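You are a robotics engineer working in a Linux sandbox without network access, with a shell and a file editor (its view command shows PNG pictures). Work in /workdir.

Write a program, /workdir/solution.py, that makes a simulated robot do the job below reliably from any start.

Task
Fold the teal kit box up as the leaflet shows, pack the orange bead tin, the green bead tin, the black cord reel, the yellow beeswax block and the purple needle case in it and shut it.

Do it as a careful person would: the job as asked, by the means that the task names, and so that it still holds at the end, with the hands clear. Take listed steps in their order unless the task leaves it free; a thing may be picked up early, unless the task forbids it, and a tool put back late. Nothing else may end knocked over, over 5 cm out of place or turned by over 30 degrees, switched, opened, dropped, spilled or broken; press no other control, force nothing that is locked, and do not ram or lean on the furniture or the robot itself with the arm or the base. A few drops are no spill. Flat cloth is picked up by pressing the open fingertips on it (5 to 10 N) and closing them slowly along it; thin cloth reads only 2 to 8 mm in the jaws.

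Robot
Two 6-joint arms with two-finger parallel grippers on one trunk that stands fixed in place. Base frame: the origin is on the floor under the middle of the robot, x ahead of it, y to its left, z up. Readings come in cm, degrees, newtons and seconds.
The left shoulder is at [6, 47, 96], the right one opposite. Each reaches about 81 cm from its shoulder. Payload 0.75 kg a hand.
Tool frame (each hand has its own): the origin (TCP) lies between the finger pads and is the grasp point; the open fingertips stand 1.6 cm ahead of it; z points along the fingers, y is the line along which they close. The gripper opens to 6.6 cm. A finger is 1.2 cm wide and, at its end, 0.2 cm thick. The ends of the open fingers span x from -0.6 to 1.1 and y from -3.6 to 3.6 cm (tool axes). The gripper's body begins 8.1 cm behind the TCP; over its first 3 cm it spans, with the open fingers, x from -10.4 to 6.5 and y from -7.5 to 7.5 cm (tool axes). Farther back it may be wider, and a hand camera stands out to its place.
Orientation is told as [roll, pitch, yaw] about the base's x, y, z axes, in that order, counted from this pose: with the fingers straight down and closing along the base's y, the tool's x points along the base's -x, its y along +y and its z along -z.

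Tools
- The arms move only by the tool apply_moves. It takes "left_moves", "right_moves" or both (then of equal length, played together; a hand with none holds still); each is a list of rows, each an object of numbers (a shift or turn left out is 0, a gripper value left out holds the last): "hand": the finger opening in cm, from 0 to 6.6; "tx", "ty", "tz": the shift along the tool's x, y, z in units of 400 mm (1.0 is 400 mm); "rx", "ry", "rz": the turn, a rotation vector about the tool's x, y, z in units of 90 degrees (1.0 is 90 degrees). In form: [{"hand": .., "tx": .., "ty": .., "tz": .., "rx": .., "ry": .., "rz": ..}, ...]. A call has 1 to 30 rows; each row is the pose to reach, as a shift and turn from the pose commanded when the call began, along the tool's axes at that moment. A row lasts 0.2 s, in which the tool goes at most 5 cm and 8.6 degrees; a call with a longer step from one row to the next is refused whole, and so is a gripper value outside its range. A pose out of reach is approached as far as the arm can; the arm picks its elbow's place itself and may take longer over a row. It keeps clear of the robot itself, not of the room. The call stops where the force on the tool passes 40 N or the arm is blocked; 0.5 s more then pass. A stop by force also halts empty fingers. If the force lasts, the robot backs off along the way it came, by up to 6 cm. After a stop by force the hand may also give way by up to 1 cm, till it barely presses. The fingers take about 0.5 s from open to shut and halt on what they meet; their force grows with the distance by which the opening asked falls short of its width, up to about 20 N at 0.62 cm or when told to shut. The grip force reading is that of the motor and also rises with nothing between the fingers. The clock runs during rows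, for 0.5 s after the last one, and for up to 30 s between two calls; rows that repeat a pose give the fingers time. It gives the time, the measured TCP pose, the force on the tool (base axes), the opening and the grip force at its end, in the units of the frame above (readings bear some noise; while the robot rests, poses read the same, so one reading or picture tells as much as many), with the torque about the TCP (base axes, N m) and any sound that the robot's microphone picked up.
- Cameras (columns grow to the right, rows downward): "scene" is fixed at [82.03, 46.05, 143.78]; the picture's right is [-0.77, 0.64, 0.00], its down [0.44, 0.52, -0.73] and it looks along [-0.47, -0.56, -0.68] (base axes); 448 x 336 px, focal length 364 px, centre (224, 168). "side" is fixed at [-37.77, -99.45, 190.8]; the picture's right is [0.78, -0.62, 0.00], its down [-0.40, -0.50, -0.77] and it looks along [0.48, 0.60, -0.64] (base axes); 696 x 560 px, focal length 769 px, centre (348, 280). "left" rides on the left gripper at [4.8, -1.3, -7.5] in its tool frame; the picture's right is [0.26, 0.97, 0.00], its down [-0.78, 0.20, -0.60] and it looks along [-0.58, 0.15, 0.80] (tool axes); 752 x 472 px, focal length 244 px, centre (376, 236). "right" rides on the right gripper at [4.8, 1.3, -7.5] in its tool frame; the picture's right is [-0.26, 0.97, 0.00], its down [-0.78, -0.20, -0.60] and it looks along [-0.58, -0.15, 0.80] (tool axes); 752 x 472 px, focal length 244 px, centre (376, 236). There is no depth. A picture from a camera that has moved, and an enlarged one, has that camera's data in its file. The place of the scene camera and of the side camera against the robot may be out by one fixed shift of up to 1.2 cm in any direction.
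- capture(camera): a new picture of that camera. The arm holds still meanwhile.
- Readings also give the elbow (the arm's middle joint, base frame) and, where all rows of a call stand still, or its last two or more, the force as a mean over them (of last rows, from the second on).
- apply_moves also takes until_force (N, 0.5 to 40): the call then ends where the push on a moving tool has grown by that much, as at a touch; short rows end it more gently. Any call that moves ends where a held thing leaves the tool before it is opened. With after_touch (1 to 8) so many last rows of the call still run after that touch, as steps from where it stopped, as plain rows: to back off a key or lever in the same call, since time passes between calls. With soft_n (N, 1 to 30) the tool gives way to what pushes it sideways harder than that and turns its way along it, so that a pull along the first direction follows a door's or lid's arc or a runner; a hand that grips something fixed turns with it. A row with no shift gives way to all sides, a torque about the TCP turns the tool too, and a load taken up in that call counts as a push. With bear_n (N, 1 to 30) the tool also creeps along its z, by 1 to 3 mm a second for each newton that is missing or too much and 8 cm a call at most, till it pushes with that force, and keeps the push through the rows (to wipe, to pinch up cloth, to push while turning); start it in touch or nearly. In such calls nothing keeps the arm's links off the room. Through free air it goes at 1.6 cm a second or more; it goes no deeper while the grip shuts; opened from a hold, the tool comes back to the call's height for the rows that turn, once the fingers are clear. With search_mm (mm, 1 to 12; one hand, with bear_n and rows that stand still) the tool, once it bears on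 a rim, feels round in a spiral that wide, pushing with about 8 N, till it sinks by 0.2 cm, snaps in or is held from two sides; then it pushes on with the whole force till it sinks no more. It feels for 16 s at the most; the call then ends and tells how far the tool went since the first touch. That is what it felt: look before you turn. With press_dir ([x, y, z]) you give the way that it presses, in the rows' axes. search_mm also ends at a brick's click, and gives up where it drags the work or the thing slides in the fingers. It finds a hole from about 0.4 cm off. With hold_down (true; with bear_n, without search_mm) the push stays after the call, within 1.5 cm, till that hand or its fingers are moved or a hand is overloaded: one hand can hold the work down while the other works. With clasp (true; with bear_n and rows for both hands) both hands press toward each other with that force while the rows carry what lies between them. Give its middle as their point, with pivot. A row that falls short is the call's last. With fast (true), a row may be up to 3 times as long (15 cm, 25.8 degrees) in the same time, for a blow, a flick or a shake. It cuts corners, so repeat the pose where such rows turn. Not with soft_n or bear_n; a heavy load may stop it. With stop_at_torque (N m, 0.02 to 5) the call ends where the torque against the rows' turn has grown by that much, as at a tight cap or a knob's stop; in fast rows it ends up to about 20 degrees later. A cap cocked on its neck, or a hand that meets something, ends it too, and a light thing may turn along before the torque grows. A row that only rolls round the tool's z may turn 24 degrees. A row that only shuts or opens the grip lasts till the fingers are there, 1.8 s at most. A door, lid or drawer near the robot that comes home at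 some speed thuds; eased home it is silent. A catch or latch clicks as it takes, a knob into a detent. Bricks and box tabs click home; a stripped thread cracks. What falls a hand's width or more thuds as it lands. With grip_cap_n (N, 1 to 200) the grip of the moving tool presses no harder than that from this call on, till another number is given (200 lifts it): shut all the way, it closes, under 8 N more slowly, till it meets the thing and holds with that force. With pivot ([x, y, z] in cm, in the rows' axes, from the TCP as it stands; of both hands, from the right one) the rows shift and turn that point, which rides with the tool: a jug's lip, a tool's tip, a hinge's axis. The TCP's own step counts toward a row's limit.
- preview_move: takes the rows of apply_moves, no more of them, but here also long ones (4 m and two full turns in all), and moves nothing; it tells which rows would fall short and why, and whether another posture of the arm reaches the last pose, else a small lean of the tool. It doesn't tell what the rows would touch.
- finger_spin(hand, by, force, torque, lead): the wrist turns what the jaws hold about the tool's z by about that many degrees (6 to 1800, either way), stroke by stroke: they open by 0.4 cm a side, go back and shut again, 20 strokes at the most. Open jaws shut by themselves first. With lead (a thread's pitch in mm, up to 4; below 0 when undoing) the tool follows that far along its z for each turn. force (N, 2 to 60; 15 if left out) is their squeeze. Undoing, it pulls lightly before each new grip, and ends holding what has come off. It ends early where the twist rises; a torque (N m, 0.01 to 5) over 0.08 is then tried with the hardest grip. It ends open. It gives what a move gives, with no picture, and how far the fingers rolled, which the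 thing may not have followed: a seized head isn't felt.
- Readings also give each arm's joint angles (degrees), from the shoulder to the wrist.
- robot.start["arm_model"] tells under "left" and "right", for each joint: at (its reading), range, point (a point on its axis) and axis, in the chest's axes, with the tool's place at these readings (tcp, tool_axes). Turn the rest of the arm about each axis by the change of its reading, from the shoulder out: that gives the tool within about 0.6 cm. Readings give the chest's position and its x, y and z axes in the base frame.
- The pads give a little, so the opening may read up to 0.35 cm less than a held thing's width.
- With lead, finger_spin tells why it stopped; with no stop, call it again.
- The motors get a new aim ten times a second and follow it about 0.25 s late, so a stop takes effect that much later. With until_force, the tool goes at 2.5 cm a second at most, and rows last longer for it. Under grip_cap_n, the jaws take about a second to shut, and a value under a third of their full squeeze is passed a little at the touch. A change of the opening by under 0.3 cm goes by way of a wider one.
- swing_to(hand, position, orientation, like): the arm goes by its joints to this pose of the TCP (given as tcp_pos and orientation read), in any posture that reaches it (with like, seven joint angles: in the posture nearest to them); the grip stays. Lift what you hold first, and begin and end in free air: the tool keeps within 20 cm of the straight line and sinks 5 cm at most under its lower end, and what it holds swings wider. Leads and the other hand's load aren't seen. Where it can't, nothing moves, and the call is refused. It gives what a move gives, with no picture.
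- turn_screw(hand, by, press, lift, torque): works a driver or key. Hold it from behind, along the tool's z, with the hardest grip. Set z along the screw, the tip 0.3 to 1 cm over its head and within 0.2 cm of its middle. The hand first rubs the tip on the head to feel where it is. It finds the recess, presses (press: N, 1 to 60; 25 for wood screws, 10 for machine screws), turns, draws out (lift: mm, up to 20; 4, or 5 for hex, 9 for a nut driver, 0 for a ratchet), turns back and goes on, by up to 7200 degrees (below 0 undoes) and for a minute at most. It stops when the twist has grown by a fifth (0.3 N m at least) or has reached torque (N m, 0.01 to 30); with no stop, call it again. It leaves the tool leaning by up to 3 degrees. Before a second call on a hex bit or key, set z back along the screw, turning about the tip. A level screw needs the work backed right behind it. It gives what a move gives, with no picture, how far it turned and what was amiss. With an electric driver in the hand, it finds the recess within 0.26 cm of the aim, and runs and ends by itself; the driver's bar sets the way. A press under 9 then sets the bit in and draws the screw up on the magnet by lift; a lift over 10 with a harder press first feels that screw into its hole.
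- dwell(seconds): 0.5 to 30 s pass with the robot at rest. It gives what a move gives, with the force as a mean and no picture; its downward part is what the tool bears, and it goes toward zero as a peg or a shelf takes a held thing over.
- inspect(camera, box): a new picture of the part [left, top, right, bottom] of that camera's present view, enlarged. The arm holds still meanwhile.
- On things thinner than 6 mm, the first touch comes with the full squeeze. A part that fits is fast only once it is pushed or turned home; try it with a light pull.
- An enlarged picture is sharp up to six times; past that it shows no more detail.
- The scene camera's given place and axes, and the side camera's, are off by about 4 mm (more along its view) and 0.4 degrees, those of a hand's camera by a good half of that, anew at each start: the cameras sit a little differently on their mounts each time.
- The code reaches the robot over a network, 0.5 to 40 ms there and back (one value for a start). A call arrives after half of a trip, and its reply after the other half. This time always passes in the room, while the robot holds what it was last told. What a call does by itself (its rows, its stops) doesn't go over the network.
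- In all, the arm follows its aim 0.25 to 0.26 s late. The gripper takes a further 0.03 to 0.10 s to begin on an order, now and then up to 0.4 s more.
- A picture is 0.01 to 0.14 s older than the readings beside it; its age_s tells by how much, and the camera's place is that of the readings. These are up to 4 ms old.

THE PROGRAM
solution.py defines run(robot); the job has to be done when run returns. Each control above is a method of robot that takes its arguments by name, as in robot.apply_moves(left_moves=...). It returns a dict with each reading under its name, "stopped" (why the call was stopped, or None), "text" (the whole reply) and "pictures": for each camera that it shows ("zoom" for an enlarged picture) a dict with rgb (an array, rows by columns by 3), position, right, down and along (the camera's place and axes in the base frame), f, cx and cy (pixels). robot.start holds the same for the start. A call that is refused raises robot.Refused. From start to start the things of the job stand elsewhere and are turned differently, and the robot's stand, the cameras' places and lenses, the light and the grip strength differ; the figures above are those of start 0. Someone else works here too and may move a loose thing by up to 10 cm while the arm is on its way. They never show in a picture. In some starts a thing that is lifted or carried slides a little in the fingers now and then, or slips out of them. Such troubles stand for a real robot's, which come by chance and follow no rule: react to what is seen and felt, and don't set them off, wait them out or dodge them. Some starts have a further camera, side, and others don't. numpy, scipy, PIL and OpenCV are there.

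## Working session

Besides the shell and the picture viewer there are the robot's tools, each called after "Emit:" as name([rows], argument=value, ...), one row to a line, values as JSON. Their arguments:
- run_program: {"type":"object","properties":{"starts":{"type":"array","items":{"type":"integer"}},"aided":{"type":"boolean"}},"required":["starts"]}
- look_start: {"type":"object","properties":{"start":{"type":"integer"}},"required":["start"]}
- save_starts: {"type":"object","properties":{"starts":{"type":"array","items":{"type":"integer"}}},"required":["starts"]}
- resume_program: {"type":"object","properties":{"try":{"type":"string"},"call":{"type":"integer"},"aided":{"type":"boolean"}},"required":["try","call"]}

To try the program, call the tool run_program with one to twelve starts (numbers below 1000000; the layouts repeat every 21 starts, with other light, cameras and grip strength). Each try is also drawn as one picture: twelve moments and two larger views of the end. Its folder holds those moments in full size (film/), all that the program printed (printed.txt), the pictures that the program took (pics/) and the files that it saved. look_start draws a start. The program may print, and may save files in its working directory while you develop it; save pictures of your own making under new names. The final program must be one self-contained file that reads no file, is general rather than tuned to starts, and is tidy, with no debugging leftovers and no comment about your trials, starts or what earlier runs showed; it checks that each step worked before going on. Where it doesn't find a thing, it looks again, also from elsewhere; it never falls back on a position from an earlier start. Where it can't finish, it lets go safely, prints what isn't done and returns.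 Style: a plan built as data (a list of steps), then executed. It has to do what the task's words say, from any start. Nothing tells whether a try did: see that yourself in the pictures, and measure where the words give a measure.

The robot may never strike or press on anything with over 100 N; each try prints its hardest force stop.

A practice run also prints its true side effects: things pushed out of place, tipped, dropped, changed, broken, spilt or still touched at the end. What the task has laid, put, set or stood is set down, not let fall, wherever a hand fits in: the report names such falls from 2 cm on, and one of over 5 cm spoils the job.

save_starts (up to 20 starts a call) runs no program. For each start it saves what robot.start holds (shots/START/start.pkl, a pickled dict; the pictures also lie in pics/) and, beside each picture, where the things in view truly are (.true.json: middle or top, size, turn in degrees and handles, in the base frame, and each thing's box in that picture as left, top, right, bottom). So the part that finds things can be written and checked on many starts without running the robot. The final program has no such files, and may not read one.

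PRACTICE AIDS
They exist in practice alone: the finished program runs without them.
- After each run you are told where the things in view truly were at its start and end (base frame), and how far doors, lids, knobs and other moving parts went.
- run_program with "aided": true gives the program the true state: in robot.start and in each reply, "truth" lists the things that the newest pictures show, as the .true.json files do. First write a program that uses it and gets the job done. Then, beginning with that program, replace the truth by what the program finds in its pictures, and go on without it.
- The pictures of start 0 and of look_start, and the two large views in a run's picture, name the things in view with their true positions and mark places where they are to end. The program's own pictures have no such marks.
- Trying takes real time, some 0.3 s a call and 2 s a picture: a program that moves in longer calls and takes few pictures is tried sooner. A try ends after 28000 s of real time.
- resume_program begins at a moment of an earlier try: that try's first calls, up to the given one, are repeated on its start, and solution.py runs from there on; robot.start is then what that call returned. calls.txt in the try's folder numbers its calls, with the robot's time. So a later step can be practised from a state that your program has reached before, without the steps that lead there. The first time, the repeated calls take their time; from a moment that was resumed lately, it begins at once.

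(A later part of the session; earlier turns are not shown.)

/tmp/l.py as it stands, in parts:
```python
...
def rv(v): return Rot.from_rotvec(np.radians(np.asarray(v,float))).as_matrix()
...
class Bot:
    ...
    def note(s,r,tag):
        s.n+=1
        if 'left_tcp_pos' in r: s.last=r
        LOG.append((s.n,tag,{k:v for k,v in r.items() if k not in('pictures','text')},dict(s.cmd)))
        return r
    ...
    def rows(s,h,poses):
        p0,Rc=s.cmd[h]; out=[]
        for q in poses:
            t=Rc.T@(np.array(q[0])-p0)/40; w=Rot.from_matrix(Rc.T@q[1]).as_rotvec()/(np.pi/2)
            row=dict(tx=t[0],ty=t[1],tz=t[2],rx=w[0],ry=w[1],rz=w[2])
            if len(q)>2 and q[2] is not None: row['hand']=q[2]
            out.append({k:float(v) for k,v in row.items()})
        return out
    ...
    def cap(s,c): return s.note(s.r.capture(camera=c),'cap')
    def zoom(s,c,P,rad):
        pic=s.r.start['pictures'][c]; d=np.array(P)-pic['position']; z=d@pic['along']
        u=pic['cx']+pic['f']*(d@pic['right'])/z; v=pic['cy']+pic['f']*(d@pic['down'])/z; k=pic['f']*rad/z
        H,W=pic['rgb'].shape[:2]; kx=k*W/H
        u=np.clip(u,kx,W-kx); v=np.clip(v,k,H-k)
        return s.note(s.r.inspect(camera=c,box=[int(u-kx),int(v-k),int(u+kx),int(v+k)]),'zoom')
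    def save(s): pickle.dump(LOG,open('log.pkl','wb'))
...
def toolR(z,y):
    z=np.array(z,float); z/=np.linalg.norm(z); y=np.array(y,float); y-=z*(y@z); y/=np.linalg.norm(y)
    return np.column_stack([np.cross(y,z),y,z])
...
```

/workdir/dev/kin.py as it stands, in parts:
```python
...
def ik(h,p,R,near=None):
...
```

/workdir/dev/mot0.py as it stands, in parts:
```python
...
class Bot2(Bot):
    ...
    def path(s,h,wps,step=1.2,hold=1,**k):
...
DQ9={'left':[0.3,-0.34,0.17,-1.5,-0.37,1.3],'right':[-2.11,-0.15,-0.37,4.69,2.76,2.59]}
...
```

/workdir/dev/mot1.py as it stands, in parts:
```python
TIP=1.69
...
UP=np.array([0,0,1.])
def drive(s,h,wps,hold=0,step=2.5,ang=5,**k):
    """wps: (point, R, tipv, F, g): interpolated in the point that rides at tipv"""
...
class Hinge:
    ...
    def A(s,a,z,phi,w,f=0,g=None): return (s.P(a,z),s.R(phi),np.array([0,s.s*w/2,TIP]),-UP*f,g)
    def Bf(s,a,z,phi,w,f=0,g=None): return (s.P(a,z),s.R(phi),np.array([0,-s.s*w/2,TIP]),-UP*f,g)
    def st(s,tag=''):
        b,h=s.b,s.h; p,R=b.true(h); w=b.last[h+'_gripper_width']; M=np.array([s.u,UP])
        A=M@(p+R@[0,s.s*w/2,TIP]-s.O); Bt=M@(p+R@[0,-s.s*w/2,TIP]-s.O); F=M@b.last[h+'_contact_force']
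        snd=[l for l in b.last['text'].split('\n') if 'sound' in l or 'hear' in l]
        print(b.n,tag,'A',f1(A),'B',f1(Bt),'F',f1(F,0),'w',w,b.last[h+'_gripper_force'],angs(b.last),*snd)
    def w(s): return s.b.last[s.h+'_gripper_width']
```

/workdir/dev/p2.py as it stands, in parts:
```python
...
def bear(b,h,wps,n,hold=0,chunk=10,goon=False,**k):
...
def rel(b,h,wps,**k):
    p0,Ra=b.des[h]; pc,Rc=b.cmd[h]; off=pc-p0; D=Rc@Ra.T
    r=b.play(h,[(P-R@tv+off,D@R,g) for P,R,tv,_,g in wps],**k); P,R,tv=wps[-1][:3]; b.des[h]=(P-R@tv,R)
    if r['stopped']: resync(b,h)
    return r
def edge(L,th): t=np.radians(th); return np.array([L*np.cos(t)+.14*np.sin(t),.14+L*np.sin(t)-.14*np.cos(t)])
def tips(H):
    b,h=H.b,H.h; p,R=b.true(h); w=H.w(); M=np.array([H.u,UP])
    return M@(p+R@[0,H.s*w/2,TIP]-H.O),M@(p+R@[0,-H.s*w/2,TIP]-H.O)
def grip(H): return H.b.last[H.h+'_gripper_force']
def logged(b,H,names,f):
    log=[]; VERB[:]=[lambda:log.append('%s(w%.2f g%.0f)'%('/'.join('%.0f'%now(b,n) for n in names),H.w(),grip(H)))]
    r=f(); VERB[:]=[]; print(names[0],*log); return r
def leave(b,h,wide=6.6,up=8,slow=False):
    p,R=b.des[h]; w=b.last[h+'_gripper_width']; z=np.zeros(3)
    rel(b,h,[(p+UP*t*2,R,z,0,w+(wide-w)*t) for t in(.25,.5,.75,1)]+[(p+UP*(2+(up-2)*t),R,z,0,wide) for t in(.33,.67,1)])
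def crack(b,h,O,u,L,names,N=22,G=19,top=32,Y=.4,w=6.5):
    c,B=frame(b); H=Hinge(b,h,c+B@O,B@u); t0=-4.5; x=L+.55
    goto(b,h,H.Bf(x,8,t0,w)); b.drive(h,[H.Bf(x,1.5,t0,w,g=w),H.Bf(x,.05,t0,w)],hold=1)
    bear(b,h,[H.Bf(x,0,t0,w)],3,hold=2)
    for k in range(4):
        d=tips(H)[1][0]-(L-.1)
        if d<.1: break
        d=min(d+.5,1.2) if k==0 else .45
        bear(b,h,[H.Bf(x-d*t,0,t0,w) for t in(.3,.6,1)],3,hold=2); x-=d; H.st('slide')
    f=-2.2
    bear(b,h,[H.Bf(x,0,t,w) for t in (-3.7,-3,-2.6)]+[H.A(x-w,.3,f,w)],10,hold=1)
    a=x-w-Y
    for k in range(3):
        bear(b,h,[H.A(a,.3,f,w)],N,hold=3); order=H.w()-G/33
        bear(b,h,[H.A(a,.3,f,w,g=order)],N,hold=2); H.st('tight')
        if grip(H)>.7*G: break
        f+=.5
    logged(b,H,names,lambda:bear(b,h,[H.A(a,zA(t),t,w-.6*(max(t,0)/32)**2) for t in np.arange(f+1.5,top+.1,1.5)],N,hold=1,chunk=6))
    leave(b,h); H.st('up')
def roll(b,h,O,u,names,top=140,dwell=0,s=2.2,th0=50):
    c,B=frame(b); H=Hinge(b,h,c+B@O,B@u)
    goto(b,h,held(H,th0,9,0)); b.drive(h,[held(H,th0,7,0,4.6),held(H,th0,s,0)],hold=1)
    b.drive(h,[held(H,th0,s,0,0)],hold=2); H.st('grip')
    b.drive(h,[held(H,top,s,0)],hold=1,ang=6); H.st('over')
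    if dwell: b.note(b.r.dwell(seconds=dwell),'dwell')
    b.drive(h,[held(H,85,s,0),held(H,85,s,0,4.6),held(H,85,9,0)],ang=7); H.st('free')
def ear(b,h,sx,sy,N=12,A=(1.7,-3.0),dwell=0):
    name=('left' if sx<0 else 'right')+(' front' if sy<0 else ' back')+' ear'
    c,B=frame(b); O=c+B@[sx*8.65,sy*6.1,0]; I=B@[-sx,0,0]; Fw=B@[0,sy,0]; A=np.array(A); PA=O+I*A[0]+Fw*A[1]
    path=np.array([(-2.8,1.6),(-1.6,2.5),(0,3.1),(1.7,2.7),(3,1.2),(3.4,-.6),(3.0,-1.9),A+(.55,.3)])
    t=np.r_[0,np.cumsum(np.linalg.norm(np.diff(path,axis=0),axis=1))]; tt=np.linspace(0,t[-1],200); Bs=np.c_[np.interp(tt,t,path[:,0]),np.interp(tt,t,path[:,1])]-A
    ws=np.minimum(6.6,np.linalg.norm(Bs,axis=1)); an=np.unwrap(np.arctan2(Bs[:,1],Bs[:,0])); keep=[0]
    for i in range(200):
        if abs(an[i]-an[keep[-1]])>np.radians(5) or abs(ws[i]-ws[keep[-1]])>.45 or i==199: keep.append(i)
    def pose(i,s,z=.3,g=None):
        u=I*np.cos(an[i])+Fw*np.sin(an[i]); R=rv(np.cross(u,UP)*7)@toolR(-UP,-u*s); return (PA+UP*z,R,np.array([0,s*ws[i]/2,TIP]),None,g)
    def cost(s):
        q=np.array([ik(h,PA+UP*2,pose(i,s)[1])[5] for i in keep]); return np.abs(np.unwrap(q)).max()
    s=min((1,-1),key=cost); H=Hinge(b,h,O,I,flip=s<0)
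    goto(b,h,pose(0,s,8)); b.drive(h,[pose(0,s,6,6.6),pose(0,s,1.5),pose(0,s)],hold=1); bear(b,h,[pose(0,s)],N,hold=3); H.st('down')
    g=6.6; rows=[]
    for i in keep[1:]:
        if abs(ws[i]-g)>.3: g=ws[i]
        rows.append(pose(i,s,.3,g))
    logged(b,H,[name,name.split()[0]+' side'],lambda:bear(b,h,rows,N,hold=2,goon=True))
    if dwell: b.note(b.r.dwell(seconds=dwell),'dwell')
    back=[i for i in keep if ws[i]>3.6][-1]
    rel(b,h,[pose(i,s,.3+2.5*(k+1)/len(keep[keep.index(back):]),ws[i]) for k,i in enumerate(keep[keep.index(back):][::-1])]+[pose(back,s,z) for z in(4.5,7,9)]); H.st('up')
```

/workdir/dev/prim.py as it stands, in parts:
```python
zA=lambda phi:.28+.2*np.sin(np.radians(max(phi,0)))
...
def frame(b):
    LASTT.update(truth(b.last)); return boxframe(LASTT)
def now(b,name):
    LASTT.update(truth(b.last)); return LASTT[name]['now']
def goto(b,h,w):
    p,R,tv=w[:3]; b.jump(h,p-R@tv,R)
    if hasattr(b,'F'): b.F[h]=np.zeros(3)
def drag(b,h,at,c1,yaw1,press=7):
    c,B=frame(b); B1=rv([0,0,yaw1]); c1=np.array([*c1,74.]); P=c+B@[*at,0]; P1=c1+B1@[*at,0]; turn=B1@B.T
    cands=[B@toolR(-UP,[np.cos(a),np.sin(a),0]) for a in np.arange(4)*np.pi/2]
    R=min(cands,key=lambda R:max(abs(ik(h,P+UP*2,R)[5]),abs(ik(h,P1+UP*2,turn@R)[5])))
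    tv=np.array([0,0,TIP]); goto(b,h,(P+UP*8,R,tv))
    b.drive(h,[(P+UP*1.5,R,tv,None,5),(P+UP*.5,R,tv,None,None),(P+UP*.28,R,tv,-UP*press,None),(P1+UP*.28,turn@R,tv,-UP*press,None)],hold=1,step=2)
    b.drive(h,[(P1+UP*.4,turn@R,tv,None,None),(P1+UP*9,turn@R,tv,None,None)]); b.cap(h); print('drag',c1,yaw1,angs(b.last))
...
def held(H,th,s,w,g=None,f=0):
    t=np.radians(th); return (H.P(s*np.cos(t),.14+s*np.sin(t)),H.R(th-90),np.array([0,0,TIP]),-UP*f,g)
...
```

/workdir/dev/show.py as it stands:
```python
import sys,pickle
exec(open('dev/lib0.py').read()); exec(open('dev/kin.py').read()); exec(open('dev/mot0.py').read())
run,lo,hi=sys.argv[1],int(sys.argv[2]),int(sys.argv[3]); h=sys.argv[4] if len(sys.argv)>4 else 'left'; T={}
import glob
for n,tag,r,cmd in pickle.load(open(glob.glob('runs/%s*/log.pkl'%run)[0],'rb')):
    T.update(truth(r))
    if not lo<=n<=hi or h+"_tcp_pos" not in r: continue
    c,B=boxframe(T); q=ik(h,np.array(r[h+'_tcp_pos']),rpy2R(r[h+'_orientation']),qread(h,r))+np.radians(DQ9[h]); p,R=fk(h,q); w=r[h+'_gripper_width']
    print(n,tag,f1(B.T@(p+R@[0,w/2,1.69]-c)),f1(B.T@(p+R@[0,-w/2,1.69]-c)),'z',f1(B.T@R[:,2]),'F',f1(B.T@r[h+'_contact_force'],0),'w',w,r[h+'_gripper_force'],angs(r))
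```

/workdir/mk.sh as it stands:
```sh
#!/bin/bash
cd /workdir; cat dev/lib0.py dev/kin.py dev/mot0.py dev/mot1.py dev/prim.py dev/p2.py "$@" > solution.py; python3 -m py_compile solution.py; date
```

Emit:
resume_program(try="025_start9", call=7, aided=true)

```text
start 9: the program crashed; ended at 114 s after 40 calls; force stops 0; side effects: none; picture: runs/027_start9/film.png
truly, at the start (base frame, cm): teal kit box middle [37.9, 7.4, 74.1], turned -82.0 degrees; orange bead tin middle [39.0, -19.6, 75.0], turned 92.0 degrees; teal kit box inside top [38.1, 7.4, 74.3], turned -82.0 degrees; green bead tin middle [28.4, -14.0, 75.0], turned 93.0 degrees; black cord reel middle [47.0, -20.6, 75.1], turned -157.0 degrees; yellow beeswax block middle [52.5, -11.2, 74.9], turned -32.0 degrees; purple needle case middle [38.1, -11.8, 74.8], turned -72.0 degrees; teal kit box front wall middle [29.4, 6.2, 74.1], turned to -0.0 degrees (shut 90.0, open 0.0); teal kit box wall top middle [27.0, 5.8, 74.1], turned to -0.0 degrees (shut 90.0, open 0.0); teal kit box right side middle [39.4, -3.4, 74.1], turned to 0.0 degrees (shut 90.0, open 0.0); teal kit box inner wall middle [24.5, 5.5, 74.1], turned to 0.0 degrees (shut 90.0, open 0.0); teal kit box right front ear middle [30.7, -4.5, 74.1], turned to -0.0 degrees (shut 90.0, open 0.0); teal kit box back wall middle [46.4, 8.5, 74.1], turned to -0.0 degrees (shut 90.0, open 0.0); teal kit box left side middle [36.4, 18.1, 74.1], turned to 0.0 degrees (shut 90.0, open 0.0); teal kit box left front ear middle [27.7, 16.8, 74.1], turned to -0.0 degrees (shut 90.0, open 0.0); teal kit box right back ear middle [47.8, -2.2, 74.1], turned to 0.0 degrees (shut 90.0, open 0.0)
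truly, at the end (base frame, cm): teal kit box middle [36.6, 22.2, 74.1], turned -90.0 degrees; orange bead tin middle [39.0, -19.6, 75.0], turned 92.0 degrees; teal kit box inside top [36.7, 22.2, 74.3], turned -90.0 degrees; green bead tin middle [28.4, -14.0, 75.0], turned 93.0 degrees; black cord reel middle [47.0, -20.6, 75.1], turned -157.0 degrees; yellow beeswax block middle [52.5, -11.2, 74.9], turned -32.0 degrees; purple needle case middle [38.1, -11.8, 74.8], turned -72.0 degrees; teal kit box right side middle [36.5, 11.4, 74.6], turned to 12.3 degrees (shut 90.0, open 0.0); teal kit box right front ear middle [27.7, 11.5, 74.6], turned to 0.2 degrees (shut 90.0, open 0.0); teal kit box right back ear middle [45.0, 11.4, 74.6], turned to 0.3 degrees (shut 90.0, open 0.0); teal kit box front wall middle [28.0, 22.2, 74.2], turned to 0.1 degrees (shut 90.0, open 0.0); teal kit box back wall middle [45.1, 22.2, 74.2], turned to 0.0 degrees (shut 90.0, open 0.0); teal kit box wall top middle [25.5, 22.2, 74.2], turned to -0.0 degrees (shut 90.0, open 0.0); teal kit box inner wall middle [23.0, 22.2, 74.2], turned to 0.0 degrees (shut 90.0, open 0.0); teal kit box left side middle [36.6, 31.1, 76.3], turned to 83.0 degrees (shut 90.0, open 0.0); teal kit box left front ear middle [27.8, 31.2, 76.3], turned to -0.9 degrees (shut 90.0, open 0.0)
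truly, parts that move: teal kit box front wall turns from 90 (shut) to 0 (open) degrees: -0 at the start, -0 to 0.2 on the way, 0.1 at the end; teal kit box wall top turns from 90 (shut) to 0 (open) degrees: -0 at the start, -0 to -0 on the way, -0 at the end; teal kit box right side turns from 90 (shut) to 0 (open) degrees: 0 at the start, 0 to 30.1 on the way, 12.3 at the end; teal kit box inner wall turns from 90 (shut) to 0 (open) degrees: 0 at the start, 0 to 0 on the way, 0 at the end; teal kit box right front ear turns from 90 (shut) to 0 (open) degrees: -0 at the start, -0 to 0.2 on the way, 0.2 at the end; teal kit box back wall turns from 90 (shut) to 0 (open) degrees: -0 at the start, -0 to 0.1 on the way, 0 at the end; teal kit box left side turns from 90 (shut) to 0 (open) degrees: 0 at the start, 0 to 139.8 on the way, 83 at the end; teal kit box left front ear turns from 90 (shut) to 0 (open) degrees: -0 at the start, -7.5 to -0 on the way, -0.9 at the end
2.58, 0.56] B [3.91, 0.07] F [3.0, 2.0] w 6.51 0.3  | [35.7, 20.9, 74.1] y-89.0 t0
13 tight A [-2.84, 0.32] B [3.61, 0.07] F [9.0, 23.0] w 6.45 16.0  | [35.9, 20.7, 74.1] y-90.0 t0
left side 14(w6.39 g14) 28(w6.24 g9) 14(w5.79 g0) 14(w5.76 g0)
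18 up A [-3.05, 5.97] B [2.54, 9.43] F [1.0, -4.0] w 6.57 0.0 LS14 | [35.9, 20.4, 74.2] y-89.0 t0
21 grip A [1.13, 1.93] B [1.47, 1.63] F [3.0, 6.0] w 0.45 33.0 LS33 | [36.2, 19.3, 74.1] y-89.0 t0
22 over A [-2.37, 2.12] B [-2.25, 2.25] F [1.0, 12.0] w 0.18 33.2 LS138 RS1 LF-3 LB-3 | [36.4, 20.3, 74.1] y-88.0 t0
24 free A [-1.55, 9.46] B [3.02, 9.04] F [-0.0, -5.0] w 4.59 0.0 LS83 LF-1 LB-1 | [36.3, 20.4, 74.2] y-89.0 t0
29 slide A [-1.83, 0.46] B [4.69, 0.03] F [9.0, 4.0] w 6.54 0.8 LS83 RS1 | [36.3, 20.4, 74.2] y-89.0 t0
30 slide A [-1.89, 0.4] B [4.67, 0.04] F [11.0, 6.0] w 6.57 1.7 LS83 RS1 | [36.3, 20.4, 74.2] y-89.0 t0
31 slide A [-2.17, 0.39] B [4.39, 0.05] F [11.0, 6.0] w 6.57 2.0 LS83 RS1 | [36.3, 20.4, 74.2] y-89.0 t0
32 slide A [-2.6, 0.39] B [3.96, 0.04] F [12.0, 5.0] w 6.57 1.9 LS83 | [36.4, 20.8, 74.2] y-89.0 t0
35 tight A [-2.56, 0.32] B [3.89, 0.27] F [5.0, 24.0] w 6.45 19.3 LS83 RS3 | [36.4, 20.8, 74.1] y-89.0 t0
right side 16(w6.39 g16) 30(w6.21 g10) 12(w5.73 g0) 12(w5.70 g0)
40 up A [-5.12, 5.27] B [0.62, 8.53] F [-0.0, -5.0] w 6.6 0.1 LS83 RS12 LF-1 | [36.6, 22.2, 74.1] y-90.0 t0
Traceback (most recent call last):
  File "solution.py", line 311, in run
    roll(b,h,[8.65,0,0],[1,0,0],['right side'],dwell=3); b.cap(h)
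    ~~~~^^^^^^^^^^^^^^^^^^^^^^^^^^^^^^^^^^^^^^^^^^^^^^^
  File "solution.py", line 278, in roll
    goto(b,h,held(H,th0,9,0)); b.drive(h,[held(H,th0,7,0,4.6),held(H,th0,s,0)],hold=1)
    ~~~~^^^^^^^^^^^^^^^^^^^^^
  File "solution.py", line 186, in goto
    p,R,tv=w[:3]; b.jump(h,p-R@tv,R)
                  ~~~~~~^^^^^^^^^^^^
  File "solution.py", line 114, in jump
    return s.swing(h,*s.comp(h,p,R),like=f1(np.degrees(np.insert(q*sg,2,0))))
                      ~~~~~~^^^^^^^
  File "solution.py", line 110, in comp
    q=ik(h,p,R,s.qd[h]); s.dir[h]=np.clip(s.dir[h]+wrap(q-s.qd[h])/np.radians(.15),-1,1); s.qd[h]=q; s.des[h]=(np.array(p),R)
                                                        ~^~~~~~~~
TypeError: unsupported operand type(s) for -: 'NoneType' and 'float'
```

```bash
cd /workdir; tail -2 runs/027_start9/calls.txt; cat > dev/e20.py <<'E'
def run(robot):
    b=Bot2(robot,DQ9); h='left'; b.cap(h); b.F={h:np.zeros(3)}
    b.path(h,[(b.des[h][0]+UP*5,)]); b.cap(h)
    drag(b,h,(0,0),(35,25),-128)
    roll(b,h,[8.65,0,0],[1,0,0],['right side'],dwell=20); b.cap(h)
    for sx,sy in ((1,-1),(-1,-1),(-1,1),(1,1)): ear(b,h,sx,sy); b.cap(h)
    b.save()
E
./mk.sh dev/e20.py
```

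```text
46 111.9 s apply_moves
47 113.8 s apply_moves
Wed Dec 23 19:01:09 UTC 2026
```

Emit:
resume_program(try="027_start9", call=47, aided=true)

```text
start 9: the program ran to its end; ended at 209 s after 46 calls; force stops 0; side effects: none; picture: runs/028_start9/film.png
truly, at the start (base frame, cm): teal kit box middle [37.9, 7.4, 74.1], turned -82.0 degrees; orange bead tin middle [39.0, -19.6, 75.0], turned 92.0 degrees; teal kit box inside top [38.1, 7.4, 74.3], turned -82.0 degrees; green bead tin middle [28.4, -14.0, 75.0], turned 93.0 degrees; black cord reel middle [47.0, -20.6, 75.1], turned -157.0 degrees; yellow beeswax block middle [52.5, -11.2, 74.9], turned -32.0 degrees; purple needle case middle [38.1, -11.8, 74.8], turned -72.0 degrees; teal kit box front wall middle [29.4, 6.2, 74.1], turned to -0.0 degrees (shut 90.0, open 0.0); teal kit box wall top middle [27.0, 5.8, 74.1], turned to -0.0 degrees (shut 90.0, open 0.0); teal kit box right side middle [39.4, -3.4, 74.1], turned to 0.0 degrees (shut 90.0, open 0.0); teal kit box inner wall middle [24.5, 5.5, 74.1], turned to 0.0 degrees (shut 90.0, open 0.0); teal kit box right front ear middle [30.7, -4.5, 74.1], turned to -0.0 degrees (shut 90.0, open 0.0); teal kit box back wall middle [46.4, 8.5, 74.1], turned to -0.0 degrees (shut 90.0, open 0.0); teal kit box left side middle [36.4, 18.1, 74.1], turned to 0.0 degrees (shut 90.0, open 0.0); teal kit box left front ear middle [27.7, 16.8, 74.1], turned to -0.0 degrees (shut 90.0, open 0.0); teal kit box right back ear middle [47.8, -2.2, 74.1], turned to 0.0 degrees (shut 90.0, open 0.0)
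truly, at the end (base frame, cm): teal kit box middle [35.8, 26.5, 74.2], turned -95.0 degrees; orange bead tin middle [39.0, -19.6, 75.0], turned 92.0 degrees; teal kit box inside top [35.9, 26.5, 74.3], turned -95.0 degrees; green bead tin middle [28.4, -14.0, 75.0], turned 93.0 degrees; black cord reel middle [47.0, -20.6, 75.1], turned -157.0 degrees; yellow beeswax block middle [52.5, -11.2, 74.9], turned -32.0 degrees; purple needle case middle [38.1, -11.8, 74.8], turned -72.0 degrees; teal kit box right back ear middle [43.3, 15.1, 74.5], turned to 0.3 degrees (shut 90.0, open 0.0); teal kit box right side middle [34.8, 15.8, 74.5], turned to 10.0 degrees (shut 90.0, open 0.0); teal kit box back wall middle [44.3, 25.8, 74.2], turned to -0.0 degrees (shut 90.0, open 0.0); teal kit box left back ear middle [43.0, 33.1, 77.0], turned to 75.6 degrees (shut 90.0, open 0.0); teal kit box right lid wing middle [51.8, 15.3, 74.2], turned to 0.4 degrees (shut 90.0, open 0.0); teal kit box lid middle [52.3, 25.1, 74.2], turned to -0.0 degrees (shut 90.0, open 0.0); teal kit box right front ear middle [26.1, 16.5, 74.5], turned to 0.2 degrees (shut 90.0, open 0.0); teal kit box front wall middle [27.2, 27.2, 74.2], turned to 0.2 degrees (shut 90.0, open 0.0); teal kit box left side middle [36.6, 35.9, 76.2], turned to 69.9 degrees (shut 90.0, open 0.0)
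truly, parts that move: teal kit box front wall turns from 90 (shut) to 0 (open) degrees: -0 at the start, -0 to 0.4 on the way, 0.2 at the end; teal kit box wall top turns from 90 (shut) to 0 (open) degrees: -0 at the start, -0 to -0 on the way, 0 at the end; teal kit box right side turns from 90 (shut) to 0 (open) degrees: 0 at the start, 0 to 30.1 on the way, 10 at the end; teal kit box inner wall turns from 90 (shut) to 0 (open) degrees: 0 at the start, 0 to 0 on the way, 0 at the end; teal kit box right front ear turns from 90 (shut) to 0 (open) degrees: -0 at the start, -0 to 0.2 on the way, 0.2 at the end; teal kit box back wall turns from 90 (shut) to 0 (open) degrees: -0 at the start, -0.2 to 1.1 on the way, -0 at the end; teal kit box left side turns from 90 (shut) to 0 (open) degrees: 0 at the start, 0 to 139.8 on the way, 69.9 at the end; teal kit box left front ear turns from 90 (shut) to 0 (open) degrees: -0 at the start, -7.5 to 138.2 on the way, 74.5 at the end
drag [35. 25. 74.] -128 LS83 RS12 LF-1 LB-1 | [36.4, 23.9, 74.2] y-92.0 t0
10 grip A [1.47, 1.8] B [1.47, 1.8] F [10.0, -4.0] w 0.0 25.4 RS10 | [36.7, 25.1, 74.2] y-93.0 t0
11 over A [-1.74, 1.37] B [-1.74, 1.37] F [2.0, 3.0] w 0.0 25.8 LS83 RS10 | [36.7, 25.1, 74.2] y-93.0 t0
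13 free A [-1.49, 9.35] B [3.08, 8.96] F [-0.0, -5.0] w 4.59 0.0 LS83 RS10 | [36.7, 25.1, 74.2] y-93.0 t0
17 down A [1.81, 0.26] B [-2.75, 1.06] F [2.0, 18.0] w 6.54 0.0 LS83 RS10 LF-1 | [36.7, 25.1, 74.1] y-93.0 t0
right front ear 0/10(w4.89 g0) 0/10(w0.66 g0) 0/10(w0.69 g0)
21 up A [2.19, 7.67] B [3.64, 8.26] F [0.0, -4.0] w 3.84 0.2 LS83 RS10 LF-1 | [36.9, 24.7, 74.2] y-94.0 t0
25 down A [1.58, 0.33] B [-2.93, 1.15] F [0.0, 15.0] w 6.54 0.0 LS83 LF-1 LB-1 | [36.9, 24.7, 74.1] y-94.0 t0
left front ear 66/84(w4.92 g0) 138/69(w0.69 g0) 138/70(w0.72 g0)
29 up A [1.18, 7.82] B [2.63, 8.39] F [-1.0, -4.0] w 3.87 0.1 LS70 RS10 LF75 LB-1 | [37.3, 25.8, 74.1] y-95.0 t0
33 down A [1.61, 0.36] B [-2.97, 1.17] F [-1.0, 16.0] w 6.6 0.6 LS70 LF75 LB-1 | [37.3, 25.8, 74.1] y-95.0 t0
left back ear 67/83(w5.04 g1) 140/70(w0.66 g0) 140/70(w0.66 g0)
37 up A [1.12, 7.1] B [2.53, 7.45] F [-0.0, -5.0] w 3.87 0.1 LS70 LF74 LB76 | [36.4, 26.9, 74.2] y-94.0 t0
41 down A [1.67, 0.32] B [-2.92, 1.1] F [3.0, 18.0] w 6.6 0.7 RS10 LB76 | [36.4, 26.8, 74.1] y-94.0 t0
right back ear 0/10(w4.95 g0) 0/10(w0.78 g0) 0/10(w0.78 g0)
45 up A [1.81, 6.79] B [3.19, 7.16] F [0.0, -5.0] w 3.84 0.1 LS70 RS10 LB76 | [35.8, 26.5, 74.2] y-95.0 t0
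```

```bash
cd /workdir; python3 - <<'E'
s=open('dev/p2.py').read()
s=s.replace("t0=-4.5; x=L+.55","t0=-4.5; L=edge(L,sum(now(b,n) for n in names))[0]; x=L+.55")
s=s.replace("H.A(a,zA(t),t,w-.6*(max(t,0)/32)**2) for t","H.A(a,zA(t),t,w-.6*(max(t,0)/32)**2,g=order-.32*(t>13)) for t")
s=s.replace("N=22,G=19","N=26,G=18")
a=s.index('def roll'); z=s.index('def ear')
s=s[:a]+'''def roll(b,h,O,u,L,names,top=140,dwell=0,th0=48):
    c,B=frame(b); H=Hinge(b,h,c+B@O,B@u); e=edge(L,sum(now(b,n) for n in names)); f=th0-90; w=3.4
    zb=max(.12,e[1]-1.9); x=e[0]-(e[1]-zb)/np.tan(np.radians(th0-5))-.2
    goto(b,h,H.Bf(x+5,8,f,w)); b.drive(h,[H.Bf(e[0]+1.2,1.5+zb,f,w,g=w),H.Bf(e[0]+.6,zb,f,w),H.Bf(x,zb,f,w)],hold=1,step=1); H.st('scoop')
    s=max(2.2,min(L-1.1,x+.1)); b.drive(h,[H.Bf(x,zb,f,w,g=0)],hold=2); H.st('grip')
    if H.w()>.1:
        b.drive(h,[held(H,th0,s,0),held(H,top,s,0)],hold=1,ang=6); H.st('over')
        if dwell: b.note(b.r.dwell(seconds=dwell),'dwell')
        b.drive(h,[held(H,88,s,0),held(H,88,s,0,3),held(H,88,9,0)],ang=7); H.st('free')
    else: b.drive(h,[H.Bf(x+5,8,f,w,g=w)])
def carry(b,h,sx,c1,yaw1):
    c,B=frame(b); H=Hinge(b,h,c+B@[sx*8.65,0,0],B@[sx,0,0]); B1=rv([0,0,yaw1]); H1=Hinge(b,h,np.array([*c1,74.])+B1@[sx*8.65,0,0],B1@[sx,0,0])
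    H.s=H1.s=min((1,-1),key=lambda s:max(abs(ik(h,K.O+UP*4,toolR(-UP,-K.u*s))[5]) for K in (H,H1)))
    goto(b,h,held(H,90,9,0)); b.drive(h,[held(H,84,7,0,4),held(H,84,2.8,0)],hold=1); b.drive(h,[held(H,84,2.8,0,0)],hold=2); H.st('grip')
    b.drive(h,[held(H,90,3,0),held(H1,90,3,0)],hold=2,ang=7); b.drive(h,[held(H1,88,2.8,0,3),held(H1,88,2.8,0),held(H1,88,9,0)]); H1.st('carried')
'''+s[z:]
s=s.replace("A=(1.7,-3.0)","A=(1.9,-3.0)")
s=s.replace("R=rv(np.cross(u,UP)*7)@toolR(-UP,-u*s); return","k=np.clip((i-60)/100,0,1); lat=np.cross(UP,u); lat*=np.sign(lat@(I*.6-Fw*.8)); R=rv(np.cross(UP,lat)*14*k+np.cross(u,UP)*(7-5*k))@toolR(-UP,-u*s); return")
s=s.replace("return (PA+UP*z,R,","return (PA+UP*(z+.14*k),R,")
open('dev/p2.py','w').write(s)
E
cat > dev/e21.py <<'E'
def run(robot):
    b=Bot2(robot,DQ9); h='left'; b.cap('side'); b.F={h:np.zeros(3)}; frame(b); b.cap(h)
    carry(b,h,-1,(36,24),-128); b.cap(h)
    crack(b,h,[8.65,0,0],[1,0,0],4.35,['right side'])
    roll(b,h,[8.65,0,0],[1,0,0],4.35,['right side'],dwell=20); b.cap(h)
    for sx,sy in ((1,-1),(1,1)): ear(b,h,sx,sy); b.cap(h)
    carry(b,h,-1,(45,24),-128); b.cap(h)
    crack(b,h,[0,-11.35,0],[0,-1,0],4.15,['inner wall','wall top']); b.cap(h)
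    b.save()
E
./mk.sh dev/e21.py;  tail -1 runs/028_start9/calls.txt
```

```text
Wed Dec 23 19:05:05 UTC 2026
93 208.7 s capture
```

Emit:
resume_program(try="028_start9", call=93, aided=true)

```text
start 9: the program ran to its end; ended at 348 s after 69 calls; force stops 0; side effects: none; picture: runs/029_start9/film.png
truly, at the start (base frame, cm): teal kit box middle [37.9, 7.4, 74.1], turned -82.0 degrees; orange bead tin middle [39.0, -19.6, 75.0], turned 92.0 degrees; teal kit box inside top [38.1, 7.4, 74.3], turned -82.0 degrees; green bead tin middle [28.4, -14.0, 75.0], turned 93.0 degrees; black cord reel middle [47.0, -20.6, 75.1], turned -157.0 degrees; yellow beeswax block middle [52.5, -11.2, 74.9], turned -32.0 degrees; purple needle case middle [38.1, -11.8, 74.8], turned -72.0 degrees; teal kit box front wall middle [29.4, 6.2, 74.1], turned to -0.0 degrees (shut 90.0, open 0.0); teal kit box wall top middle [27.0, 5.8, 74.1], turned to -0.0 degrees (shut 90.0, open 0.0); teal kit box right side middle [39.4, -3.4, 74.1], turned to 0.0 degrees (shut 90.0, open 0.0); teal kit box inner wall middle [24.5, 5.5, 74.1], turned to 0.0 degrees (shut 90.0, open 0.0); teal kit box right front ear middle [30.7, -4.5, 74.1], turned to -0.0 degrees (shut 90.0, open 0.0); teal kit box back wall middle [46.4, 8.5, 74.1], turned to -0.0 degrees (shut 90.0, open 0.0); teal kit box left side middle [36.4, 18.1, 74.1], turned to 0.0 degrees (shut 90.0, open 0.0); teal kit box left front ear middle [27.7, 16.8, 74.1], turned to -0.0 degrees (shut 90.0, open 0.0); teal kit box right back ear middle [47.8, -2.2, 74.1], turned to 0.0 degrees (shut 90.0, open 0.0)
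truly, at the end (base frame, cm): teal kit box middle [45.6, 23.2, 74.2], turned -131.0 degrees; orange bead tin middle [39.0, -19.6, 75.0], turned 92.0 degrees; teal kit box inside top [45.7, 23.1, 74.3], turned -131.0 degrees; green bead tin middle [28.4, -14.0, 75.0], turned 93.0 degrees; black cord reel middle [47.0, -20.6, 75.1], turned -157.0 degrees; yellow beeswax block middle [52.5, -11.2, 74.9], turned -32.0 degrees; purple needle case middle [37.1, -14.1, 74.8], turned -39.0 degrees; teal kit box wall top middle [37.2, 30.4, 74.2], turned to 4.7 degrees (shut 90.0, open 0.0); teal kit box inner wall middle [35.4, 32.0, 74.3], turned to -1.3 degrees (shut 90.0, open 0.0); teal kit box front wall middle [39.1, 28.8, 74.2], turned to -0.0 degrees (shut 90.0, open 0.0); teal kit box right front ear middle [34.7, 22.9, 76.6], turned to 40.7 degrees (shut 90.0, open 0.0); teal kit box left front ear middle [44.5, 32.4, 76.6], turned to 73.7 degrees (shut 90.0, open 0.0); teal kit box right side middle [39.7, 16.3, 76.3], turned to 79.5 degrees (shut 90.0, open 0.0); teal kit box left side middle [51.4, 29.9, 76.3], turned to 83.7 degrees (shut 90.0, open 0.0); red warp roller middle [47.9, 44.0, 77.0], turned -90.0 degrees; teal kit box right back ear middle [46.4, 13.6, 76.7], turned to 72.2 degrees (shut 90.0, open 0.0)
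truly, parts that move: teal kit box front wall turns from 90 (shut) to 0 (open) degrees: -0 at the start, -0.9 to 0.4 on the way, -0 at the end; teal kit box wall top turns from 90 (shut) to 0 (open) degrees: -0 at the start, -0 to 13.6 on the way, 4.7 at the end; teal kit box right side turns from 90 (shut) to 0 (open) degrees: 0 at the start, 0 to 139.6 on the way, 79.5 at the end; teal kit box inner wall turns from 90 (shut) to 0 (open) degrees: 0 at the start, -1.4 to 13.7 on the way, -1.3 at the end; teal kit box right front ear turns from 90 (shut) to 0 (open) degrees: -0 at the start, -7 to 78.5 on the way, 40.7 at the end; teal kit box back wall turns from 90 (shut) to 0 (open) degrees: -0 at the start, -0.3 to 1.1 on the way, -0.1 at the end; teal kit box left side turns from 90 (shut) to 0 (open) degrees: 0 at the start, 0 to 89.5 on the way, 83.7 at the end; teal kit box left front ear turns from 90 (shut) to 0 (open) degrees: -0 at the start, -0.9 to 138.2 on the way, 73.7 at the end
8.0 t0
15 slide A [-2.08, 0.47] B [4.47, 0.02] F [8.0, 5.0] w 6.57 3.1 RS10 LF74 | [36.0, 24.0, 74.2] y-128.0 t0
18 tight A [-2.44, 0.28] B [3.76, 0.04] F [8.0, 26.0] w 6.21 9.5 RS10 LF74 | [36.3, 24.2, 74.1] y-128.0 t0
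20 tight A [-2.47, 0.27] B [3.71, 0.12] F [7.0, 28.0] w 6.18 15.1 RS11 LF74 | [36.4, 24.2, 74.1] y-128.0 t0
right side 25(w6.06 g12) 26(w5.25 g0) 14(w5.07 g0) 14(w5.04 g0)
25 up A [-4.38, 5.43] B [1.26, 8.87] F [0.0, -5.0] w 6.6 0.0 RS14 LF74 LB76 | [37.7, 25.8, 74.2] y-129.0 t0
27 scoop A [0.61, 2.49] B [3.13, 0.22] F [4.0, -5.0] w 3.39 0.3 RS14 LF74 | [37.8, 25.9, 74.2] y-129.0 t0
28 grip A [1.59, 1.89] B [1.88, 1.63] F [4.0, 1.0] w 0.39 33.6 RS34 LF74 | [38.3, 26.3, 74.1] y-129.0 t0
29 over A [-2.36, 2.26] B [-2.24, 2.4] F [3.0, 6.0] w 0.18 32.6 LS83 RS138 LF74 RF-3 LB76 RB-3 | [37.7, 25.9, 74.1] y-130.0 t0
31 free A [-1.18, 9.29] B [1.79, 9.19] F [-1.0, -4.0] w 2.97 0.0 RS83 LF74 RF-1 LB76 RB-1 | [37.4, 25.9, 74.2] y-128.0 t0
35 down A [2.05, 0.3] B [-2.6, 1.09] F [1.0, 16.0] w 6.51 0.0 LS83 RS83 LF74 RF-1 RB-1 | [37.4, 25.9, 74.1] y-128.0 t0
STOPPED stopped in row 3 (left hand): the held thing left the tool; the comman
right front ear 17/99(w4.83 g3) 78/90(w0.99 g2) 78/88(w0.63 g0) 78/88(w0.66 g0)
40 up A [2.88, 7.84] B [4.04, 8.13] F [1.0, -4.0] w 3.99 0.1 LS83 RS83 LF74 RF41 RB-1 WT1 IW1 | [36.9, 15.4, 74.2] y165.0 t0
44 down A [1.77, 0.28] B [-2.87, 1.08] F [-4.0, 18.0] w 6.54 0.1 RS83 RF41 LB75 RB-1 WT1 | [36.9, 15.4, 74.1] y165.0 t0
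right back ear 64/92(w4.80 g0) 132/85(w0.93 g0) 136/83(w0.60 g1)
48 up A [1.14, 6.61] B [2.32, 6.77] F [1.0, -4.0] w 3.99 0.0 LS83 RS80 RF41 LB75 RB72 | [36.4, 16.6, 74.2] y164.0 t0
52 grip A [0.12, 2.87] B [0.3, 2.85] F [-2.0, 4.0] w 0.18 32.7 LS84 LF74 LB75 RB72 WT1 IW1 | [36.2, 16.7, 74.1] y164.0 t0
54 carried A [-1.21, 9.24] B [1.79, 9.14] F [0.0, -4.0] w 3.0 0.1 LS84 LF74 LB75 RB72 WT1 | [44.8, 24.1, 74.2] y-130.0 t0
59 slide A [-2.14, 0.52] B [4.33, 0.14] F [4.0, 2.0] w 6.48 0.1 LS84 RS80 LF74 RF41 LB75 WT1 IW1 | [44.8, 24.1, 74.2] y-130.0 t0
60 slide A [-2.45, 0.41] B [4.08, 0.05] F [10.0, 10.0] w 6.54 2.3 LS84 RS80 LF74 RF41 LB75 WT1 IW1 | [44.8, 24.1, 74.2] y-130.0 t0
63 tight A [-3.26, 0.29] B [3.19, 0.09] F [15.0, 29.0] w 6.45 16.1 LS84 RS80 LF74 RF41 LB75 WT2 IW1 | [45.4, 23.6, 74.2] y-130.0 t0
inner wall 8/8(w6.39 g14) 14/14(w5.76 g6) -1/5(w5.34 g0) -1/5(w5.31 g0)
68 up A [-3.13, 5.56] B [2.41, 9.14] F [1.0, -4.0] w 6.6 0.2 LS84 RS80 LF74 RF41 RB72 WT5 IW-1 | [45.6, 23.2, 74.2] y-131.0 t0
```

```bash
cd /workdir; python3 dev/show.py 029 14 25 | cut -c1-170 | sed 's/L[FB]7[0-9]//g';  python3 dev/show.py 029 58 68 | cut -c1-200| sed 's/[LR][FBS][0-9][0-9] //g'; python3 dev/show.py 027 11 18 | cut -c1-170; python3 dev/show.py 027 33 40 | cut -c1-170
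```

```text
14 bear [6.84, 0.03, 0.48] [13.39, -0.1, 0.02] z [-0.07, 0.01, -1.0] F [9.0, 4.0, 5.0] w 6.57 2.8 RS10  | [36.0, 24.0, 74.2] y-128.0 t0
15 bear [6.57, 0.05, 0.47] [13.12, -0.1, 0.02] z [-0.07, 0.01, -1.0] F [8.0, 4.0, 5.0] w 6.57 3.1 RS10  | [36.0, 24.0, 74.2] y-128.0 t0
16 bear [6.55, 0.11, 0.3] [12.94, -0.06, 0.06] z [-0.04, 0.02, -1.0] F [8.0, 2.0, 13.0] w 6.39 0.0 RS10  | [36.1, 24.1, 74.1] y-128.0 t0
17 bear [6.58, 0.07, 0.29] [12.99, -0.08, 0.06] z [-0.04, 0.02, -1.0] F [7.0, -7.0, 34.0] w 6.42 0.0 RS10  | [36.3, 24.2, 74.1] y-128.0 t0
18 bear [6.55, 0.11, 0.28] [12.75, -0.04, 0.04] z [-0.04, 0.02, -1.0] F [8.0, -5.0, 26.0] w 6.21 9.5 RS10  | [36.3, 24.2, 74.1] y-128.0 t0
19 bear [6.54, 0.13, 0.27] [12.74, -0.02, 0.1] z [-0.03, 0.02, -1.0] F [7.0, -8.0, 28.0] w 6.21 9.0 RS11  | [36.3, 24.2, 74.1] y-128.0 t0
20 bear [6.59, 0.11, 0.27] [12.76, -0.03, 0.12] z [-0.03, 0.02, -1.0] F [7.0, -4.0, 28.0] w 6.18 15.1 RS11  | [36.4, 24.2, 74.1] y-128.0 t0
21 bear [6.6, 0.18, 0.3] [12.61, 0.04, 1.1] z [0.13, 0.02, -0.99] F [6.0, -8.0, 31.0] w 6.06 12.0 RS25  | [36.4, 24.2, 74.1] y-128.0 t0
22 bear [7.55, 0.16, 0.34] [12.57, 0.0, 1.85] z [0.29, 0.02, -0.96] F [6.0, -8.0, 31.0] w 5.25 0.1 RS26  | [36.8, 24.6, 74.1] y-128.0 t0
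23 bear [7.63, 0.15, 0.4] [12.18, 0.02, 2.62] z [0.44, 0.02, -0.9] F [6.0, -10.0, 31.0] w 5.07 0.0 RS14   | [36.9, 24.6, 74.1] y-128.0 t0
24 bear [7.65, 0.17, 0.44] [11.92, 0.01, 3.11] z [0.53, 0.02, -0.85] F [7.0, -10.0, 30.0] w 5.04 0.0 RS14   | [36.9, 24.6, 74.1] y-128.0 t0
25 play [6.74, -0.59, 5.43] [12.38, -0.49, 8.87] z [0.52, 0.0, -0.85] F [0.0, -0.0, -5.0] w 6.6 0.0 RS14   | [37.7, 25.8, 74.2] y-129.0 t0
58 bear [0.06, -16.25, 0.05] [0.04, -9.79, 0.53] z [-0.0, 0.07, -1.0] F [-1.0, 1.0, 5.0] w 6.48 0.0 WT1 IW1 | [44.8, 24.1, 74.2] y-130.0 t0
59 bear [0.17, -15.68, 0.14] [0.2, -9.21, 0.52] z [0.0, 0.06, -1.0] F [0.0, -4.0, 2.0] w 6.48 0.1 WT1 IW1 | [44.8, 24.1, 74.2] y-130.0 t0
60 bear [0.14, -15.43, 0.05] [0.16, -8.9, 0.41] z [0.0, 0.06, -1.0] F [0.0, -10.0, 10.0] w 6.54 2.3 WT1 IW1 | [44.8, 24.1, 74.2] y-130.0 t0
61 bear [0.07, -15.3, 0.15] [0.09, -8.82, 0.34] z [0.01, 0.03, -1.0] F [1.0, -11.0, 15.0] w 6.48 0.5 WT2 IW1 | [44.9, 23.9, 74.2] y-130.0 t0
62 bear [-0.0, -15.33, 0.1] [0.04, -8.85, 0.29] z [0.01, 0.03, -1.0] F [2.0, -18.0, 32.0] w 6.48 0.0 WT2 IW1 | [45.3, 23.6, 74.2] y-130.0 t0
63 bear [0.02, -15.32, 0.09] [0.08, -8.88, 0.29] z [0.0, 0.03, -1.0] F [1.0, -15.0, 29.0] w 6.45 16.1 WT2 IW1 | [45.4, 23.6, 74.2] y-130.0 t0
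64 bear [-0.04, -15.27, 1.06] [0.02, -8.93, 0.31] z [0.01, -0.12, -0.99] F [2.0, -18.0, 31.0] w 6.39 13.8 WT8 IW8 | [45.4, 23.5, 74.2] y-130.0 t0
65 bear [-0.03, -14.92, 1.96] [0.02, -9.39, 0.35] z [0.01, -0.28, -0.96] F [1.0, -14.0, 28.0] w 5.76 6.2 WT14 IW14 | [45.5, 23.4, 74.2] y-130.0 t0
66 bear [-0.0, -14.26, 2.7] [0.05, -9.44, 0.39] z [0.01, -0.43, -0.9] F [-0.0, -10.0, 28.0] w 5.34 0.1 WT5 IW-1 | [45.5, 23.4, 74.2] y-130.0 t0
67 bear [-0.05, -13.92, 3.2] [0.02, -9.4, 0.41] z [0.02, -0.53, -0.85] F [1.0, -13.0, 28.0] w 5.31 0.1 WT5 IW-1 | [45.5, 23.4, 74.2] y-130.0 t0
68 play [0.48, -14.94, 9.14] [0.52, -9.4, 5.56] z [0.03, -0.54, -0.84] F [0.0, -1.0, -4.0] w 6.6 0.2 WT5 IW-1 | [45.6, 23.2, 74.2] y-131.0 t0Traceback (most recent call last):
  File "/workdir/dev/show.py", line 5, in <module>
    for n,tag,r,cmd in pickle.load(open(glob.glob('runs/%s*/log.pkl'%run)[0],'rb')):
                                        ~~~~~~~~~~~~~~~~~~~~~~~~~~~~~~~~~^^^
IndexError: list index out of range
Traceback (most recent call last):
  File "/workdir/dev/show.py", line 5, in <module>
    for n,tag,r,cmd in pickle.load(open(glob.glob('runs/%s*/log.pkl'%run)[0],'rb')):
                                        ~~~~~~~~~~~~~~~~~~~~~~~~~~~~~~~~~^^^
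IndexError: list index out of range
```

```bash
cd /workdir; python3 - <<'E'
s=open('dev/p2.py').read()
a=s.index('def crack'); z=s.index('def roll')
s=s[:a]+'''def crack(b,h,O,u,L,names,tops=(17,30),N=26,G=15,Y=.3,w=6.3):
    c,B=frame(b); H=Hinge(b,h,c+B@O,B@u); t0=-4.5; L=edge(L,sum(now(b,n) for n in names))[0]; x=L+.5
    goto(b,h,H.Bf(x,8,t0,w)); b.drive(h,[H.Bf(x,1.5,t0,w,g=w),H.Bf(x,.05,t0,w)],hold=1)
    bear(b,h,[H.Bf(x,0,t0,w)],2,hold=2)
    for k in range(4):
        d=tips(H)[1][0]-(L-.1)
        if d<.1: break
        d=min(d+.7,1.4) if k==0 else .5
        bear(b,h,[H.Bf(x-d*t,0,t0,w) for t in(.3,.6,1)],2,hold=2); x-=d
    f=-2.3; a=x-w; H.st('slid')
    bear(b,h,[H.Bf(x,0,t,w) for t in (-3.7,-3,-2.6)]+[H.A(a,.3,f,w)],10,hold=1)
    bear(b,h,[H.A(a,.3,f,w)],N,hold=3)
    for n,top in enumerate(tops):
        order=H.w()-(G/33 if n==0 else .62)
        for k in range(4):
            bear(b,h,[H.A(a,.3,f,w,g=order)],N,hold=2); H.st('tight')
            if grip(H)>G-4: break
            order-=max(.31,(G-grip(H))/33); f+=.3
        w=H.w()
        r=logged(b,H,names,lambda:bear(b,h,[H.A(a,zA(t),t,w-.6*(max(t,0)/32)**2) for t in np.arange(f+1.5,top+.1,1.5)],N,hold=1,chunk=7))
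        if n+1==len(tops) or r['stopped']: break
        f=-1.8; wo=min(6.6,w+.3); bear(b,h,[H.A(a,zA(t),t,wo,g=wo) for t in np.linspace(top,f,int(top/5)+2)],N,hold=1,goon=True); H.st('back')
    leave(b,h); H.st('up')
'''+s[z:]
a=s.index('def ear')
s=s[:a]+'''def ear(b,h,sx,sy,N=14,A=(2.0,-3.0),dwell=0):
    name=('left' if sx<0 else 'right')+(' front' if sy<0 else ' back')+' ear'
    c,B=frame(b); O=c+B@[sx*8.65,sy*6.1,0]; I=B@[-sx,0,0]; Fw=B@[0,sy,0]; A=np.array(A); PA=O+I*A[0]+Fw*A[1]
    path=np.array([(-2.1,2.1),(-1.1,2.75),(.3,3.2),(1.9,2.9),(3.2,1.3),(3.6,-.6),(3.2,-1.9),A+(.55,.3)])
    t=np.r_[0,np.cumsum(np.linalg.norm(np.diff(path,axis=0),axis=1))]; tt=np.linspace(0,t[-1],200); Bs=np.c_[np.interp(tt,t,path[:,0]),np.interp(tt,t,path[:,1])]-A
    ws=np.minimum(6.6,np.linalg.norm(Bs,axis=1)); an=np.unwrap(np.arctan2(Bs[:,1],Bs[:,0])); keep=[0]
    lean=np.interp(range(200),[0,50,170,199],[-18,-18,12,12]); phi=np.interp(range(200),[0,120,199],[9,10,3])
    for i in range(200):
        if np.hypot(np.degrees(an[i]-an[keep[-1]]),lean[i]-lean[keep[-1]])>5 or abs(ws[i]-ws[keep[-1]])>.45 or i==199: keep.append(i)
    def pose(i,s,z=.3,g=None):
        u=I*np.cos(an[i])+Fw*np.sin(an[i]); lat=I*np.sin(an[i])-Fw*np.cos(an[i])
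        R=rv(np.cross(u,UP)*phi[i])@rv(np.cross(UP,lat)*lean[i])@toolR(-UP,-u*s); return (PA+UP*(z+.6*abs(np.sin(np.radians(lean[i])))),R,np.array([0,s*ws[i]/2,TIP]),None,g)
    def cost(s):
        q=np.array([ik(h,PA+UP*2,pose(i,s)[1])[5] for i in keep]); return np.abs(np.unwrap(q)).max()
    s=min((1,-1),key=cost); H=Hinge(b,h,O,I,flip=s<0); print('ear',s*sx*sy)
    goto(b,h,pose(0,s,8)); b.drive(h,[pose(0,s,6,6.6),pose(0,s,1.5),pose(0,s)],hold=1); bear(b,h,[pose(0,s)],N,hold=3); H.st('down')
    g=6.6; rows=[]
    for i in keep[1:]:
        if abs(ws[i]-g)>.3: g=ws[i]
        rows.append(pose(i,s,.3,g))
    logged(b,H,[name,name.split()[0]+' side'],lambda:bear(b,h,rows,N,hold=2,goon=True,chunk=6))
    if dwell: b.note(b.r.dwell(seconds=dwell),'dwell')
    back=[i for i in keep if ws[i]>3.6][-1]
    rel(b,h,[pose(i,s,.3+2.5*(k+1)/len(keep[keep.index(back):]),ws[i]) for k,i in enumerate(keep[keep.index(back):][::-1])]+[pose(back,s,z) for z in(4.5,7,9)]); H.st('up')
'''
s=s.replace("H1.st('carried')","H1.st('carried'); b.cap(h)")
open('dev/p2.py','w').write(s)
E
cat > dev/e22.py <<'E'
def run(robot):
    b=Bot2(robot,DQ9); h='left'; b.cap('side'); b.F={h:np.zeros(3)}; frame(b); b.cap(h)
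    ear(b,h,1,-1,dwell=10); b.cap(h)
    IW=['inner wall','wall top']
    crack(b,h,[0,-11.35,0],[0,-1,0],4.15,IW,tops=(20,30,33)); b.cap(h)
    roll(b,h,[0,-11.0,0],[0,-1,0],4.5,IW); b.cap(h); b.zoom('scene',frame(b)[0],16)
    b.save()
E
./mk.sh dev/e22.py;  tail -1 runs/029_start9/calls.txt
```

```text
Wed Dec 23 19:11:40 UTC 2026
162 347.8 s capture
```

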